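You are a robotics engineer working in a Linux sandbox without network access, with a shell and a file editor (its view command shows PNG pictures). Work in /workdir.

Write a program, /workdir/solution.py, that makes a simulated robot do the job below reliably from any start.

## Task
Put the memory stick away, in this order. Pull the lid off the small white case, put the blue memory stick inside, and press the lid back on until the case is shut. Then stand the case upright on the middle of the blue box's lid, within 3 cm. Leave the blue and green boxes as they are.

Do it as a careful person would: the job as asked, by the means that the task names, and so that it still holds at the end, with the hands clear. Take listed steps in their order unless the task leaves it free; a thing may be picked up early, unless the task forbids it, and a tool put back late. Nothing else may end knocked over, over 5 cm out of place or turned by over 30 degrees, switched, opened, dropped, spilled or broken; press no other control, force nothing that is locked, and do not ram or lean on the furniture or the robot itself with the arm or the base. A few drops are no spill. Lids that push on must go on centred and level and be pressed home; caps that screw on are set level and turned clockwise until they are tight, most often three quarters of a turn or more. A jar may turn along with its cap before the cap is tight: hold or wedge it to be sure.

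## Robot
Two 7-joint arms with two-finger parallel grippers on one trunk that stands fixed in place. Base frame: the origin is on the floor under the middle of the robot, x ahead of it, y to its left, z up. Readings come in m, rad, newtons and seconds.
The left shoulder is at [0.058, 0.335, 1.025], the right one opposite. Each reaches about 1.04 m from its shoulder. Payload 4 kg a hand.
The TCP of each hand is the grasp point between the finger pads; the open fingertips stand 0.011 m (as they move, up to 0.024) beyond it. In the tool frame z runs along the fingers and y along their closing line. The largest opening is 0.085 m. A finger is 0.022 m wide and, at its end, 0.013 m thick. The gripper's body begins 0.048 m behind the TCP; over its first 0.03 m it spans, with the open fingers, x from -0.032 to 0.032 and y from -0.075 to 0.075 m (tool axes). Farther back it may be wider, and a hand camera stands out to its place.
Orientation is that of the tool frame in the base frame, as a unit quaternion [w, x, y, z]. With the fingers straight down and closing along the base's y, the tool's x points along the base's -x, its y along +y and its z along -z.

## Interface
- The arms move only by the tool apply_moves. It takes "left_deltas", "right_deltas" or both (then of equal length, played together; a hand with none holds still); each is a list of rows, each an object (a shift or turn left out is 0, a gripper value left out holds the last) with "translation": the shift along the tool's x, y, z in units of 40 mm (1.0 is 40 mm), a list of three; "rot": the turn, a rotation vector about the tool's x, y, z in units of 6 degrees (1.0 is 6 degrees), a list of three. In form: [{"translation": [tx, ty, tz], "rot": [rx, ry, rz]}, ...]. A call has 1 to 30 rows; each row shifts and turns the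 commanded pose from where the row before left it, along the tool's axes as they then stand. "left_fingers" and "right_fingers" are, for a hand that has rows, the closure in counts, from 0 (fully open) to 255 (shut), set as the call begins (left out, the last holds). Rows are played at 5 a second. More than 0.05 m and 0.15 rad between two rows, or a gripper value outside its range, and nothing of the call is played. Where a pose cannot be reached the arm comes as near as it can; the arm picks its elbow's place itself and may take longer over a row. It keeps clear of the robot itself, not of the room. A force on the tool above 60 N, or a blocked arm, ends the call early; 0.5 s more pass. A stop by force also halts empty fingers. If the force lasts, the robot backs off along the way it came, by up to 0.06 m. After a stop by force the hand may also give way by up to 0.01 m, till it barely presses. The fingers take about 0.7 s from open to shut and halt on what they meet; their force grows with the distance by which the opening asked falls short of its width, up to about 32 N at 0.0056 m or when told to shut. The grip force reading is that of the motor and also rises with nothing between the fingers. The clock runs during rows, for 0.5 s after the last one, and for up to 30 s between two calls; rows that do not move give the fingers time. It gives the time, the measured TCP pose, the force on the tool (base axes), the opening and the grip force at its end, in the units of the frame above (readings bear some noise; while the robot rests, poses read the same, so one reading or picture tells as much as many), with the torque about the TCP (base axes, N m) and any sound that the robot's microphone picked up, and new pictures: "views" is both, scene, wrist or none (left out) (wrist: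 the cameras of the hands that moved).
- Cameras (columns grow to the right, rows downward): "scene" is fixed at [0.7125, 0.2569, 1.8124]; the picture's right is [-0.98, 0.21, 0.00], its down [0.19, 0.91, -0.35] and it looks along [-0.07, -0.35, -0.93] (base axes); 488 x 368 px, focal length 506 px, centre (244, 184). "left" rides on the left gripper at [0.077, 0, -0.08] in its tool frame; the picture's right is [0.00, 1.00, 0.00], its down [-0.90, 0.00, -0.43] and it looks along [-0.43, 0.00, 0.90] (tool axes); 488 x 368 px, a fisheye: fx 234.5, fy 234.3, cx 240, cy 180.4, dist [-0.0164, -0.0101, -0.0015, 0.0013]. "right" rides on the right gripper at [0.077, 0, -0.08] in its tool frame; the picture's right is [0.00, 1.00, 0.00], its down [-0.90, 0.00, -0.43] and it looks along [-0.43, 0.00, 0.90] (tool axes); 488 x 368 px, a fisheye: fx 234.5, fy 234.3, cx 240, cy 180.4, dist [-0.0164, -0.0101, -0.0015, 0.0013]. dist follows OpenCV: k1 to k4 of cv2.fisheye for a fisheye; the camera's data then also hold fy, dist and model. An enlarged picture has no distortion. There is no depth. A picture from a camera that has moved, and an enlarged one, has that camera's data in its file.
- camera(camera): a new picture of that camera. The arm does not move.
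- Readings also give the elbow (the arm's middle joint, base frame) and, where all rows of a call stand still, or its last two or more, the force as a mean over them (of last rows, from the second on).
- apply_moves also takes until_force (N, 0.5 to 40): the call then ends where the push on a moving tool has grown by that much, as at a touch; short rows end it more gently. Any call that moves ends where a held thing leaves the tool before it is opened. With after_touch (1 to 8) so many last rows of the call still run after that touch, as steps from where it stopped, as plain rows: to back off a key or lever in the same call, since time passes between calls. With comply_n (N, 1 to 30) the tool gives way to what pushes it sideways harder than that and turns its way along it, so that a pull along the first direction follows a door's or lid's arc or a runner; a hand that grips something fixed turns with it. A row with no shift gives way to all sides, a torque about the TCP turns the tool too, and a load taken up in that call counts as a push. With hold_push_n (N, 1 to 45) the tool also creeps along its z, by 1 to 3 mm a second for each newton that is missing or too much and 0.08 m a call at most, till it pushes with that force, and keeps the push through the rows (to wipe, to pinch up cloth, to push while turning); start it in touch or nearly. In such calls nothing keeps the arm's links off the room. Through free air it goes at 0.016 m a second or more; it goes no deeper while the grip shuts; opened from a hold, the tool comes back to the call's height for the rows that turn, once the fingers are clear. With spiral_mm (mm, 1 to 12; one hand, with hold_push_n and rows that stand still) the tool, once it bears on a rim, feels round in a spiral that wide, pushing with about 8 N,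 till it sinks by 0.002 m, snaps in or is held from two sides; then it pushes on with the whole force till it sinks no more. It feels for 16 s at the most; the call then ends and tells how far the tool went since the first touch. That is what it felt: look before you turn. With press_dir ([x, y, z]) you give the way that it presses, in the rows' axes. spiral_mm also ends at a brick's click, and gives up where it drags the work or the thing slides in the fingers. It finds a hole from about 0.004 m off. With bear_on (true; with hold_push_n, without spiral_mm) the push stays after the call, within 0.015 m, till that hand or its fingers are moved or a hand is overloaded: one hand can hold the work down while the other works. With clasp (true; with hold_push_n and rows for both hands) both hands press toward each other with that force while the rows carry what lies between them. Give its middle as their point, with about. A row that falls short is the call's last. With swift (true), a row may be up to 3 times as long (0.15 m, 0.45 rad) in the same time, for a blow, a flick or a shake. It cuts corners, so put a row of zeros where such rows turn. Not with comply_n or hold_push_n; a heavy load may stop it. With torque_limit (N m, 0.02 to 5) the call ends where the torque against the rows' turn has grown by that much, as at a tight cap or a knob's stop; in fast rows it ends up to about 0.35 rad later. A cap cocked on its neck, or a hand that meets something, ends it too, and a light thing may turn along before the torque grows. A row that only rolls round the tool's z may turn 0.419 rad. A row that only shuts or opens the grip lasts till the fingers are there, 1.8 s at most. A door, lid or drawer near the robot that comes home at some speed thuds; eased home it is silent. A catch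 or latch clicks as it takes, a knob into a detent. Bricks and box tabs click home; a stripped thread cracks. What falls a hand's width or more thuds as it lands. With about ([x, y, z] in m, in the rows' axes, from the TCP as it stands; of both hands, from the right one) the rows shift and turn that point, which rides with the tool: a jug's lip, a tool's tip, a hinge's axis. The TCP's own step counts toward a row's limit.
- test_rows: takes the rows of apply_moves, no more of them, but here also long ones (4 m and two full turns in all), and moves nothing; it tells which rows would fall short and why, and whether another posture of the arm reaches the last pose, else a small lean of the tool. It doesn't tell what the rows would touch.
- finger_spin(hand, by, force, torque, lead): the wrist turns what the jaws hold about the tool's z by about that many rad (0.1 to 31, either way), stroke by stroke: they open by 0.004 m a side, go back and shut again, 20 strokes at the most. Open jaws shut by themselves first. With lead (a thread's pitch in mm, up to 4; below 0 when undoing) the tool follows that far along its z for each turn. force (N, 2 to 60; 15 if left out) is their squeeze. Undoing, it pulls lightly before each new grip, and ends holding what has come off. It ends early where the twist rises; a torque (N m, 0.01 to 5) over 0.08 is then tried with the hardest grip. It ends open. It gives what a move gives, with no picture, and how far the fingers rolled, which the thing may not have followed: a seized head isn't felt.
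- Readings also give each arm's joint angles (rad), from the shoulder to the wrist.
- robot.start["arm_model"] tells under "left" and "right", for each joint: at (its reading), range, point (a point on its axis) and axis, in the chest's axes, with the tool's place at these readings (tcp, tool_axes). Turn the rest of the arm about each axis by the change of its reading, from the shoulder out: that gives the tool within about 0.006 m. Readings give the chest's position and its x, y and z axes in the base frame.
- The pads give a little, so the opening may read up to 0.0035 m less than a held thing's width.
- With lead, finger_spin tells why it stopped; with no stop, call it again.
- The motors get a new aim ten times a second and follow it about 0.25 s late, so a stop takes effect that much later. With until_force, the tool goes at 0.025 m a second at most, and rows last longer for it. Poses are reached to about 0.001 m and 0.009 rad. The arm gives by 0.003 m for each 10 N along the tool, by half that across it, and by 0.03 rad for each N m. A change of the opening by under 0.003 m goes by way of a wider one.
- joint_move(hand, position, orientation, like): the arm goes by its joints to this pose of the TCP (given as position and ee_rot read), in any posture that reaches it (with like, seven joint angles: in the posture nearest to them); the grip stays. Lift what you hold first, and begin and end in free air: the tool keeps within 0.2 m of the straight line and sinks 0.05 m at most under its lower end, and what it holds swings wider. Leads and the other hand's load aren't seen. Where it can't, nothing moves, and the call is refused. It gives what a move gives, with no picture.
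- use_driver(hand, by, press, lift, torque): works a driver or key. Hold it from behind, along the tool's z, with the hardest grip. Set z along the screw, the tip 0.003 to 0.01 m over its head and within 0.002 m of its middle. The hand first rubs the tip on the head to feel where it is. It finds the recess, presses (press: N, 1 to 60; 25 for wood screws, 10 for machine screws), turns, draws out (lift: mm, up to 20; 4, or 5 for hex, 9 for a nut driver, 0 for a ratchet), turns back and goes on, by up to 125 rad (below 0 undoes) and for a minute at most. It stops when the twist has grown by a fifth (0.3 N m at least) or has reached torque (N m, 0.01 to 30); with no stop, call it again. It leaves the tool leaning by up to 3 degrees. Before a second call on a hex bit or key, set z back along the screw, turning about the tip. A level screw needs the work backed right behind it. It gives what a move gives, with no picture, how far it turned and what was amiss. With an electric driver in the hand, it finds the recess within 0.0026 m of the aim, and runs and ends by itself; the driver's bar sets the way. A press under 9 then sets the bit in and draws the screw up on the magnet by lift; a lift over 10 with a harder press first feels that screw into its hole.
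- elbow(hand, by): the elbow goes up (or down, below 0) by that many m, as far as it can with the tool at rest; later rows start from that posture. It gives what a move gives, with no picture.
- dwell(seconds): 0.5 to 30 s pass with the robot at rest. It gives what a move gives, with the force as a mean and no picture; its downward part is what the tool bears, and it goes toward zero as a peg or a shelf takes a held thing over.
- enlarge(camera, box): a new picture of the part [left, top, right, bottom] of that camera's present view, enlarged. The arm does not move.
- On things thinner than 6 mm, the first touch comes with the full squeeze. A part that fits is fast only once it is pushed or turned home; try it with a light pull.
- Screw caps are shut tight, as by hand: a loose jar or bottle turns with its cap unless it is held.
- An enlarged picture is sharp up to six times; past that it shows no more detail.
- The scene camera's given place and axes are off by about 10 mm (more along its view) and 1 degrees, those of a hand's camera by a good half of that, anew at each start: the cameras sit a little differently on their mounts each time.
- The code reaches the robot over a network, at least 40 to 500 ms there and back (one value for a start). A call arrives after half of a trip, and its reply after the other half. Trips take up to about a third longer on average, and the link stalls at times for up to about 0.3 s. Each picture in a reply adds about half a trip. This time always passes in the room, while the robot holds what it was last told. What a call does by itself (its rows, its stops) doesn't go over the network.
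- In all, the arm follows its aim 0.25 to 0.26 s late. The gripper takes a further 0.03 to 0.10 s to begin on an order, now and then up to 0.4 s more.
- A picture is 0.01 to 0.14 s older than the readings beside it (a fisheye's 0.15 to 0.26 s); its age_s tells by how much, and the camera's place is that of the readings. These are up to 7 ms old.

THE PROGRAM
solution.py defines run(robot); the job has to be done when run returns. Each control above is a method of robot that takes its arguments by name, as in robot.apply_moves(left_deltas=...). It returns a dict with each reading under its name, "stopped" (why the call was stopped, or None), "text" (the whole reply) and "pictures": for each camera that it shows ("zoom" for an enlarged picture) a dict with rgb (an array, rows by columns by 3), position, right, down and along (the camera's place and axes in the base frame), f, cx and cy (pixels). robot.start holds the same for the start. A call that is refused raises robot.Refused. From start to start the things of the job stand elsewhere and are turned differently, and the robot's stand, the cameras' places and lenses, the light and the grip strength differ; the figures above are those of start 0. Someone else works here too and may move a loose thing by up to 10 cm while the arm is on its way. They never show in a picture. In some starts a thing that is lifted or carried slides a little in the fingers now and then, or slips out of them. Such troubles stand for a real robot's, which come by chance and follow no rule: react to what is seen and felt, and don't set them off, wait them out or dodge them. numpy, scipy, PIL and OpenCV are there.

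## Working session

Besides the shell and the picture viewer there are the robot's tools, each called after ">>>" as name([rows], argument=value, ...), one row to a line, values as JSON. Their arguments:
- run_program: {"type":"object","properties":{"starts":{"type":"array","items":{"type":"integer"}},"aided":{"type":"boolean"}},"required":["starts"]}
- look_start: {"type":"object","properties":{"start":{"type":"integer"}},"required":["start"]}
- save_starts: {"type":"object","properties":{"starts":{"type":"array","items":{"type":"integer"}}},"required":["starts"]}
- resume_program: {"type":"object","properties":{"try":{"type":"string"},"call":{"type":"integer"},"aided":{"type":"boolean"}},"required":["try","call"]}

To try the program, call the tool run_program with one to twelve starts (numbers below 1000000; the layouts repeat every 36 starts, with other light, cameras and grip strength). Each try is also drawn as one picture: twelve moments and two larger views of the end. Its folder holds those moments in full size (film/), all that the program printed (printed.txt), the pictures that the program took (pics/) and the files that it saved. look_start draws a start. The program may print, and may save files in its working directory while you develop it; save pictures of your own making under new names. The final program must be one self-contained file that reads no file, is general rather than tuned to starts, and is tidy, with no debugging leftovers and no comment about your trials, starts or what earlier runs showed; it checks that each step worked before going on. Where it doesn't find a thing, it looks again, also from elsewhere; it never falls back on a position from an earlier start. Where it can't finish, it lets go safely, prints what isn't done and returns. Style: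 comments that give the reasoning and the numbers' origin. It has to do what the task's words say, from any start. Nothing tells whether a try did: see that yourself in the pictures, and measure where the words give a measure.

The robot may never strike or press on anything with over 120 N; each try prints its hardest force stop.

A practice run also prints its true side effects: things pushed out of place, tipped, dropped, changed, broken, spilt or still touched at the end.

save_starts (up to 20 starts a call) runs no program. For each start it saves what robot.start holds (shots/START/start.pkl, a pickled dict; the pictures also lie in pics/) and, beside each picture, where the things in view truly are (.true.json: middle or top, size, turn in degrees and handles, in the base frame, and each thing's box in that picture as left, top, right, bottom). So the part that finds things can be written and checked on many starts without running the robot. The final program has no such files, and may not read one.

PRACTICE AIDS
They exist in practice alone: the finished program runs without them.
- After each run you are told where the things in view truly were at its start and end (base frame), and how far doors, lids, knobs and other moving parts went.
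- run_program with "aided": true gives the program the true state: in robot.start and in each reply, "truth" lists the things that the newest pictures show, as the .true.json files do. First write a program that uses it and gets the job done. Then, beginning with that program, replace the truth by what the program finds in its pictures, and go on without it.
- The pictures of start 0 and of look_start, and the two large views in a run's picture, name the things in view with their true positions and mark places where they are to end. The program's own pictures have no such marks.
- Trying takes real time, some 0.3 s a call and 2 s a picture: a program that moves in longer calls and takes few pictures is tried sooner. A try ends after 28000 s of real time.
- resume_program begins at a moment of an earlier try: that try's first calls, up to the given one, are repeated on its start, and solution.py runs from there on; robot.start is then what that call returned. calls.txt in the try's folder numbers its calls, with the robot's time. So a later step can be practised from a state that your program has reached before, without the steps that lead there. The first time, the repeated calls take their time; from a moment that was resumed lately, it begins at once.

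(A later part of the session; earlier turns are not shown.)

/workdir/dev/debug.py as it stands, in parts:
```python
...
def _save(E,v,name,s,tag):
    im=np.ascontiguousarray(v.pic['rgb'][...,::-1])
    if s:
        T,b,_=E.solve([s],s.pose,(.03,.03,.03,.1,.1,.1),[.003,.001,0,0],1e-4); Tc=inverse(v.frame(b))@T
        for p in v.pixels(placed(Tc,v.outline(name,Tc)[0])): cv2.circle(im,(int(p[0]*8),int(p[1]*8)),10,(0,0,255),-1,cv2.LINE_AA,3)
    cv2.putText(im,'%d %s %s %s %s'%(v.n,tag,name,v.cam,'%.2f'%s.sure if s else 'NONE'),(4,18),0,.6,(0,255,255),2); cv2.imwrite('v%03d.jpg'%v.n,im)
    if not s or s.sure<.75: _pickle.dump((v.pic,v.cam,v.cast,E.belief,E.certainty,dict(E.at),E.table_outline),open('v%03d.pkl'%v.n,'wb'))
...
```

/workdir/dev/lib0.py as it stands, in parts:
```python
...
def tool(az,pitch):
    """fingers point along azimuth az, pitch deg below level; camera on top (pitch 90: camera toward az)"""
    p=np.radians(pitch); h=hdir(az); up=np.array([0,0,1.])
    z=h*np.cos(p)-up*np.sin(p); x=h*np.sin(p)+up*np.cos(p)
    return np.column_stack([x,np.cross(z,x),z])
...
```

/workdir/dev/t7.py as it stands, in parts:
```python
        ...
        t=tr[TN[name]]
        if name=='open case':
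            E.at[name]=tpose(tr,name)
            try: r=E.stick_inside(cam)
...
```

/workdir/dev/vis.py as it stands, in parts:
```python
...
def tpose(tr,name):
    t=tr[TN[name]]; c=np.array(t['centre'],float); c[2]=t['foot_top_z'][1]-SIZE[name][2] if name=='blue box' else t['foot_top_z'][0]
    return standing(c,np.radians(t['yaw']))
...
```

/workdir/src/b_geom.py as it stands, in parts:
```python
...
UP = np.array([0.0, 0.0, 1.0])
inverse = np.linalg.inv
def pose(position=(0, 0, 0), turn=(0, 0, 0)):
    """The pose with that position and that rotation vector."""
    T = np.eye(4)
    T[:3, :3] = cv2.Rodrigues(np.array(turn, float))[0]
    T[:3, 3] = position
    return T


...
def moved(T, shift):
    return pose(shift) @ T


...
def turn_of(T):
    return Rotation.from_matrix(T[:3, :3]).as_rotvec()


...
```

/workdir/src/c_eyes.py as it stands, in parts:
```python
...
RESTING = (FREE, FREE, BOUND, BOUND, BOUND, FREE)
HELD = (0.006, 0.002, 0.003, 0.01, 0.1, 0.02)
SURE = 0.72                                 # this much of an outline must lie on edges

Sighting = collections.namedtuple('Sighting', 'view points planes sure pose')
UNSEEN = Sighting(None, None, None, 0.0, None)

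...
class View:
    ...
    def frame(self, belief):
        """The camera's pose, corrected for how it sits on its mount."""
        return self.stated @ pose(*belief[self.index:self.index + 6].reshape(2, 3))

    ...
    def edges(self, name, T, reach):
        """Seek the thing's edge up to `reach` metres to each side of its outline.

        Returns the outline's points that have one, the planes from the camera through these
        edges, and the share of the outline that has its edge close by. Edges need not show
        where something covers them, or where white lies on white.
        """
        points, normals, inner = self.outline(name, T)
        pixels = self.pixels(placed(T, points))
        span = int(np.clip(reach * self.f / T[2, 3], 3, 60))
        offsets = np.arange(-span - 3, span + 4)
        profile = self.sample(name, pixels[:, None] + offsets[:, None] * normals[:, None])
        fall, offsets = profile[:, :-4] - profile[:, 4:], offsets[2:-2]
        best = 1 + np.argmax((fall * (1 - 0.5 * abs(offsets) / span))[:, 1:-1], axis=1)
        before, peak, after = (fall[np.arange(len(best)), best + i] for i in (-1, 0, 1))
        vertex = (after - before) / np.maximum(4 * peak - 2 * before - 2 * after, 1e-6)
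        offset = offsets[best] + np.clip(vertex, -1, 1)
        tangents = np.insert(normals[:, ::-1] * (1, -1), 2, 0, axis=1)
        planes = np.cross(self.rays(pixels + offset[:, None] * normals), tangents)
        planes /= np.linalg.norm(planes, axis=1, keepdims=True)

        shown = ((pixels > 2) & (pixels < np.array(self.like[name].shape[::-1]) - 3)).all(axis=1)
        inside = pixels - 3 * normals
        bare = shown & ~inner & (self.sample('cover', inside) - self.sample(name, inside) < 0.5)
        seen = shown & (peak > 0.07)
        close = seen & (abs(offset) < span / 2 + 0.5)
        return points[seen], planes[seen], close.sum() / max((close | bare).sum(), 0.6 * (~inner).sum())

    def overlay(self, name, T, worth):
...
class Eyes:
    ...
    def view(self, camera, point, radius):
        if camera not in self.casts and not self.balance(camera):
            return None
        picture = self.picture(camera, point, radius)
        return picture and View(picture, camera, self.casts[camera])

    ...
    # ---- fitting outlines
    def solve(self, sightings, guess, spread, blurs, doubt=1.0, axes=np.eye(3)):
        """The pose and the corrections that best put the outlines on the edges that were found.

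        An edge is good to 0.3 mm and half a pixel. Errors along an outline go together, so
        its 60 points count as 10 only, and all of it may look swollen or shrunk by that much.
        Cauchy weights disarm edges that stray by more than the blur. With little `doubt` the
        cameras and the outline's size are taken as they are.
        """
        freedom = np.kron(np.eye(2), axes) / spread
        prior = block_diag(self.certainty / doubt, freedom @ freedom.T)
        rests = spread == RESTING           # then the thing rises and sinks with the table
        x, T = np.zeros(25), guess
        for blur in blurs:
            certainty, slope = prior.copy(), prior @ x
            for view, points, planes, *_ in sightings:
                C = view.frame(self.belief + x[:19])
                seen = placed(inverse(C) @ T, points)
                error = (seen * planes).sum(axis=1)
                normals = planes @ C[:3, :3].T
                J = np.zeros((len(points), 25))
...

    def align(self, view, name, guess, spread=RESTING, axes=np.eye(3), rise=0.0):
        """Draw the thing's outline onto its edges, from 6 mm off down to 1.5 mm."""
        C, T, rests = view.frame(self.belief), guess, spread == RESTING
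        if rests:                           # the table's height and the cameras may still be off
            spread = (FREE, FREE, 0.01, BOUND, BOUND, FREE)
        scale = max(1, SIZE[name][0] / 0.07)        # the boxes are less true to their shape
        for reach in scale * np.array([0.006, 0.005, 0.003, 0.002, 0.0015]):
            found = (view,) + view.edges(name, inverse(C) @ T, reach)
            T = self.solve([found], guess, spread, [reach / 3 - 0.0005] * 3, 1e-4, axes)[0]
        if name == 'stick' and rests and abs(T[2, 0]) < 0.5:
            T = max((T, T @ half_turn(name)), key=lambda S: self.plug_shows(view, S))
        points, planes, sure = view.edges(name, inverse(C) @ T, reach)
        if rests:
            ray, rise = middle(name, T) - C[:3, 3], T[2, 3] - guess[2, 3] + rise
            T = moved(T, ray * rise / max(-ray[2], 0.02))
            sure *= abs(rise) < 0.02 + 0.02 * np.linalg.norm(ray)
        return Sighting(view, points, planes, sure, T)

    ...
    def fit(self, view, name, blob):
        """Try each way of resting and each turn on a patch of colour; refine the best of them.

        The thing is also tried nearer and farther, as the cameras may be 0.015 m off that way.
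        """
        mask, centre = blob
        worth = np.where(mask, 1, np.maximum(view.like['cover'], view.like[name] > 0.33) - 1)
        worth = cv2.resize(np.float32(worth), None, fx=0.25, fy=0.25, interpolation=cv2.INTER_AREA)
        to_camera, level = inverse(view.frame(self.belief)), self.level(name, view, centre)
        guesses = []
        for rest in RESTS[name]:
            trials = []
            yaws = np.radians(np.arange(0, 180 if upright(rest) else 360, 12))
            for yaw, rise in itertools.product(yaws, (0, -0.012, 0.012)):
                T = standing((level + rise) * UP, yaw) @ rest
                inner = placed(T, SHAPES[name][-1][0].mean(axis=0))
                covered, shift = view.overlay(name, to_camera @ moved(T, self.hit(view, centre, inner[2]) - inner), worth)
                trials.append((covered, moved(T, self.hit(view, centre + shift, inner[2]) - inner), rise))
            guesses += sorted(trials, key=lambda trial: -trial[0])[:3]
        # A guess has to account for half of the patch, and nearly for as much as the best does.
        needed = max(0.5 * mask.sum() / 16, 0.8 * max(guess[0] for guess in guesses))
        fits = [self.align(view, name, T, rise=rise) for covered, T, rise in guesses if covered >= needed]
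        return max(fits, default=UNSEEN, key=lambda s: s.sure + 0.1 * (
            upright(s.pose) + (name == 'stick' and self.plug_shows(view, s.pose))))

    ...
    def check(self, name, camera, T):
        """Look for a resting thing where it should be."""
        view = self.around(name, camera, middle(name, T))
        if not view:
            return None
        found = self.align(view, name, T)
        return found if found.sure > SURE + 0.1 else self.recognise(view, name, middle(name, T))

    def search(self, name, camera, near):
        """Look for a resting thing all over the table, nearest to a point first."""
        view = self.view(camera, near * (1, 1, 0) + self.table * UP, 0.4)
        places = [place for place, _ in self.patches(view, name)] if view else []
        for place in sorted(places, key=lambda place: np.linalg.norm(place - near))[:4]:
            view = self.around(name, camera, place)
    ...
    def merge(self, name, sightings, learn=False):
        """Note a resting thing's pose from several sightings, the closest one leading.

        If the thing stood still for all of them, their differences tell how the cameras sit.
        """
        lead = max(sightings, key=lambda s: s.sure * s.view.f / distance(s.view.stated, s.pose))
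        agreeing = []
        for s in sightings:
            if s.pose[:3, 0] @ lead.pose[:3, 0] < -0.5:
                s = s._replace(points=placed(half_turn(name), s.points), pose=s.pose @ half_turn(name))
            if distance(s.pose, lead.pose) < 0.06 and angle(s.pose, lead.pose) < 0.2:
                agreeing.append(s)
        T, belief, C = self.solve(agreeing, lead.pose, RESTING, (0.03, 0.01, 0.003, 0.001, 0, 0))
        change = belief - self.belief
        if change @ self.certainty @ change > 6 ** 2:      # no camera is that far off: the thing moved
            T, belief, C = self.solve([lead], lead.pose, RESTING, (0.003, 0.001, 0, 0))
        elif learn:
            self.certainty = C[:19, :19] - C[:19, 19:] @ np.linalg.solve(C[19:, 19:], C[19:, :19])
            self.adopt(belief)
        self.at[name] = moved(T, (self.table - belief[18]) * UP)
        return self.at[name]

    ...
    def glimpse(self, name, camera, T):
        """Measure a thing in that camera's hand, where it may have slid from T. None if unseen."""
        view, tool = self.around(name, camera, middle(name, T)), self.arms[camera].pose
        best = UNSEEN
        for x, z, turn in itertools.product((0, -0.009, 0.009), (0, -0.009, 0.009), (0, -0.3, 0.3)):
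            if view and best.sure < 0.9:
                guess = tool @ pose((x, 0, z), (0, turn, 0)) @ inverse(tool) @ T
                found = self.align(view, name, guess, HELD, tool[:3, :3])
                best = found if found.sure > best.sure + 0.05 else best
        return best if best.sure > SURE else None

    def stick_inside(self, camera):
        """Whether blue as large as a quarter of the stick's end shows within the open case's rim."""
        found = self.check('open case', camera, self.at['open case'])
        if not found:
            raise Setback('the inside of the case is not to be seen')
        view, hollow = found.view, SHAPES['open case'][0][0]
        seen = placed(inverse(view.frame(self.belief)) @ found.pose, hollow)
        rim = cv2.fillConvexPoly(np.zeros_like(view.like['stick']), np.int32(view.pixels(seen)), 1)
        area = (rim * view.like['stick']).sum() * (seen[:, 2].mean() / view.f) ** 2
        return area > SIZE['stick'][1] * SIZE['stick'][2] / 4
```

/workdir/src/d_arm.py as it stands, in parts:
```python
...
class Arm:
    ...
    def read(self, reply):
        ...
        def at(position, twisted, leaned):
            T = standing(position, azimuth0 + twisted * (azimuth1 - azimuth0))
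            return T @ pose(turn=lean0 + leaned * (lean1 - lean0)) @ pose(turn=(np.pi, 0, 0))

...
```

View /workdir/dev/m1.png

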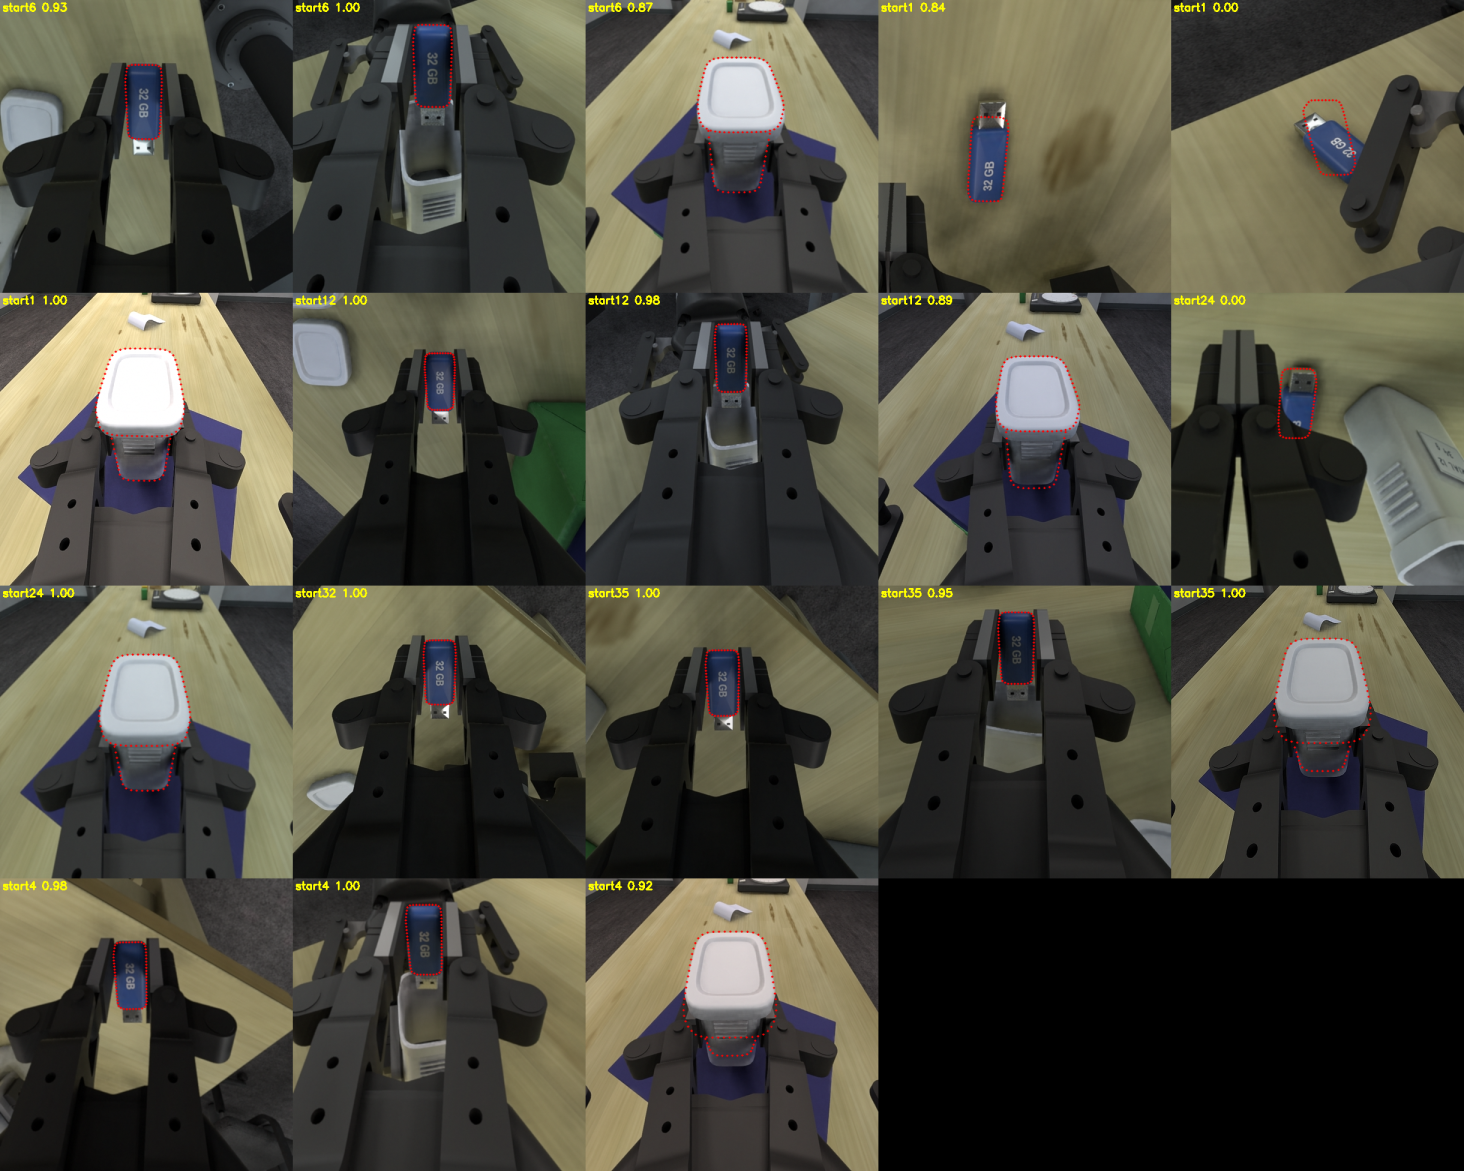

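```bash
cd /workdir && python - <<'EOF'
s=open('src/c_eyes.py').read()
def rep(a,b):
    global s
    assert s.count(a)==1,(s.count(a),a)
    s=s.replace(a,b)
rep("'view points planes sure pose')\nUNSEEN = Sighting(None, None, None, 0.0, None)","'view points planes sure support pose')\nUNSEEN = Sighting(None, None, None, 0.0, 0.0, None)")
rep("""        edges, and the share of the outline that has its edge close by. Edges need not show
        where something covers them, or where white lies on white.""","""        edges, the share of the outline that has its edge close by, and these edges' strength.
        Edges need not show where something covers them, or where white lies on white.""")
rep("""        return points[seen], planes[seen], close.sum() / max((close | bare).sum(), 0.6 * (~inner).sum())
""","""        sure = close.sum() / max((close | bare).sum(), 0.6 * (~inner).sum())
        return points[seen], planes[seen], sure, np.minimum(peak[close], 0.3).sum()
""")
rep("def solve(self, sightings, guess, spread, blurs, doubt=1.0, axes=np.eye(3)):","def solve(self, sightings, T, guess, spread, blurs, doubt=1.0, axes=np.eye(3)):")
rep('''"""The pose and the corrections that best put the outlines on the edges that were found.
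''','''"""From T, find the pose and the corrections that best put the outlines on their edges.
''')
rep("x, T = np.zeros(25), guess","x = np.concatenate([np.zeros(19), (T - guess)[:3, 3], turn_of(T @ inverse(guess))])")
rep("def align(self, view, name, guess, spread=RESTING, axes=np.eye(3), rise=0.0):","def align(self, view, name, T, guess, spread=RESTING, axes=np.eye(3)):")
rep('''"""Draw the thing's outline onto its edges, from 6 mm off down to 1.5 mm."""
        C, T, rests = view.frame(self.belief), guess, spread == RESTING''','''"""Draw the outline of the thing at T onto its edges, from 6 mm off down to 1.5 mm."""
        C, rests = view.frame(self.belief), spread == RESTING''')
rep("self.solve([found], guess, spread,","self.solve([found], T, guess, spread,")
rep("points, planes, sure = view.edges(name, inverse(C) @ T, reach)","points, planes, sure, support = view.edges(name, inverse(C) @ T, reach)")
rep("T[2, 3] - guess[2, 3] + rise","T[2, 3] - guess[2, 3]")
rep("Sighting(view, points, planes, sure, T)","Sighting(view, points, planes, sure, support, T)")
rep("self.align(view, name, T, rise=rise)","self.align(view, name, T, moved(T, -rise * UP))")
rep("found = self.align(view, name, T)\n","found = self.align(view, name, T, T)\n")
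rep("self.solve(agreeing, lead.pose, RESTING","self.solve(agreeing, lead.pose, lead.pose, RESTING")
rep("self.solve([lead], lead.pose, RESTING","self.solve([lead], lead.pose, lead.pose, RESTING")
a=s.index("        best = UNSEEN\n"); b=s.index("    def stick_inside")
s=s[:a]+'''        if not view:
            return None
        slides = [(0, 0, 0)] + [sign * slide for slide in np.diag([0.008, 0.008, 0.25]) for sign in (1, -1)]
        fits = [self.align(view, name, tool @ pose((x, 0, z), (0, turn, 0)) @ inverse(tool) @ T, T, HELD, tool[:3, :3])
                for x, z, turn in slides]
        # Another start has to do clearly better than the pose that the thing had.
        best = max(fits, key=lambda s: s.support * (1.1 if s is fits[0] else 1))
        return best if best.sure > SURE else None

'''+s[b:]
open('src/c_eyes.py','w').write(s)
s=open('dev/t7.py').read()
s=s.replace("E.at[name]=tpose(tr,name)","T=E.at[name]=tpose(tr,name)")
s=s.replace("        if name=='open case':","        if name=='stick' and np.linalg.norm(tool[:3,3]-t['centre'])>.04: continue\n        if name=='open case':")
open('dev/t7.py','w').write(s)
s=open('dev/debug.py').read()
s=s.replace("E.solve([s],s.pose,","E.solve([s],s.pose,s.pose,")
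open('dev/debug.py','w').write(s)
EOF
cd dev; python t7.py 'lid-off:right/lid,lid-above:right/lid' 1;  python t7.py 'stick-held/stick,stick-above:right/stick,case-above:left/shut case' 1; python t7.py 'case-filled:right/open case,case-open:left/open case' 1
```

```text
start6   | 0.96 [ 0.4 -0.1  0.6] [-0.  -0.7 -0.2] | 0.88 [-0.2  0.3  0.9] [-0.  -0.3 -0.3]
start0   | 0.93 [-0.3 -0.6  0.4] [-0.1 -0.2 -0.2]
start1   | 0.92 [ 0.3 -0.8 -1.2] [-0.   0.8  0.2] | 0.92 [ 0.  -0.5  0.6] [-0.   0.5 -0.1]
start11  | 1.00 [-0.7  0.3  0.9] [-0.  -0.9 -0.2]
start12  | 0.92 [-2.   0.4  2.4] [-0.  -3.6 -0. ] | 0.83 [-1.1  0.3  1.4] [-0.  -0.3 -0.1]
start15  | 0.96 [-0.3  0.5  0.5] [ 0.  -0.9 -0.1]
start17  | 0.96 [-1.1 -0.1  1.4] [ 0.  -1.5 -0. ]
start19  | 1.00 [-0.6 -0.2  1.2] [-0.  -1.2 -0.2]
start24  | 1.00 [-0.1  0.6  0.7] [ 0.  -1.3 -0.2] | 0.87 [-0.3  0.8  1. ] [ 0.  -1.5 -0.2]
start27  | 0.94 [ 1.4 -0.1 -2.1] [-0.   1.1 -0.2]
start32  | 0.82 [-0.9  0.6  0.5] [-0.  -1.4  0.1]
start35  | 0.85 [-0.3 -0.1  0.8] [-0.  -0.9 -0. ] | 0.88 [-0.5  0.1  0.8] [-0.  -0.9  0. ]
start4   | 0.96 [-0.3 -0.4  1. ] [-0.  -1.   0.1] | 0.88 [-0.1 -0.3 -0.3] [-0.   0.2  0.1]
start6   | 0.92 [ 2.1  0.7 -2.6] [0.  1.9 0.1] | 1.00 [ 1.9 -0.8 -0.6] [-0.  -0.9 -0.2] | 0.89 [ 0.9 -0.3  0.7] [-0.  -5.1  0. ]
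start0  
start1   | 0.84 [ 0.1  0.8 -0.1] [ 0.1 -6.   0. ]
start11 
start12  | 0.88 [ 1.6 -0.  -1.3] [0.  2.7 0.1] | 1.00 [ 2.3 -0.9 -1. ] [-0. -0.  0.] | 0.89 [ 0.  -0.4  1. ] [-0.  -4.9 -0.1]
start15 
start17 
start19 
start24  | 1.00 [0.2 0.2 0.4] [ 0.1 -0.   0. ]
start27 
start32  | 0.93 [ 2.4  0.3 -2.5] [-0.   1.4  0. ]
start35  | 0.87 [-0.7 -0.1 -1.5] [ 0.   0.9 -0. ] | 0.93 [-0.7  0.5  0.8] [0.  0.1 0.3] | 0.98 [0.1 0.5 0.6] [-0.   0.7  0.2]
start4   | 0.93 [-0.5  0.  -0. ] [ 0.   0.5 -0.6] | 0.97 [ 3.2  0.7 -2.6] [ 0.   8.6 -0.2] | 0.81 [ 0.2  0.3 -0.4] [ 0.  -5.6 -0.1]
start6   | inside True 1.00 [-0.5 -0.3] | inside False 0.84 [-0.2 -0.2]
start0   | inside False 0.78 [  3.4 -10. ]
start1   | inside False 1.00 [0.4 0. ] | inside False 0.85 [0.2 0.1]
start11  | inside False 0.84 [0. 0.]
start12  | inside True 1.00 [-0.3  0.3] | inside unseen
start15  | inside False 0.84 [-0.   0.1]
start17  | inside False 0.90 [-0.1 -0.2]
start19  | inside False 0.91 [ 0.1 -0.2]
start24  | inside False 1.00 [0.2 0.6] | inside False 0.94 [-0.2  0. ]
start27  | inside False 0.84 [ 0.2 -0.1]
start32  | inside False 0.86 [ 0.1 -0.1]
start35  | inside True 1.00 [0.1 0.4] | inside False 0.83 [0.3 0.3]
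start4   | inside True 1.00 [0.1 0.1] | inside False 0.88 [-0.1  0. ]
```

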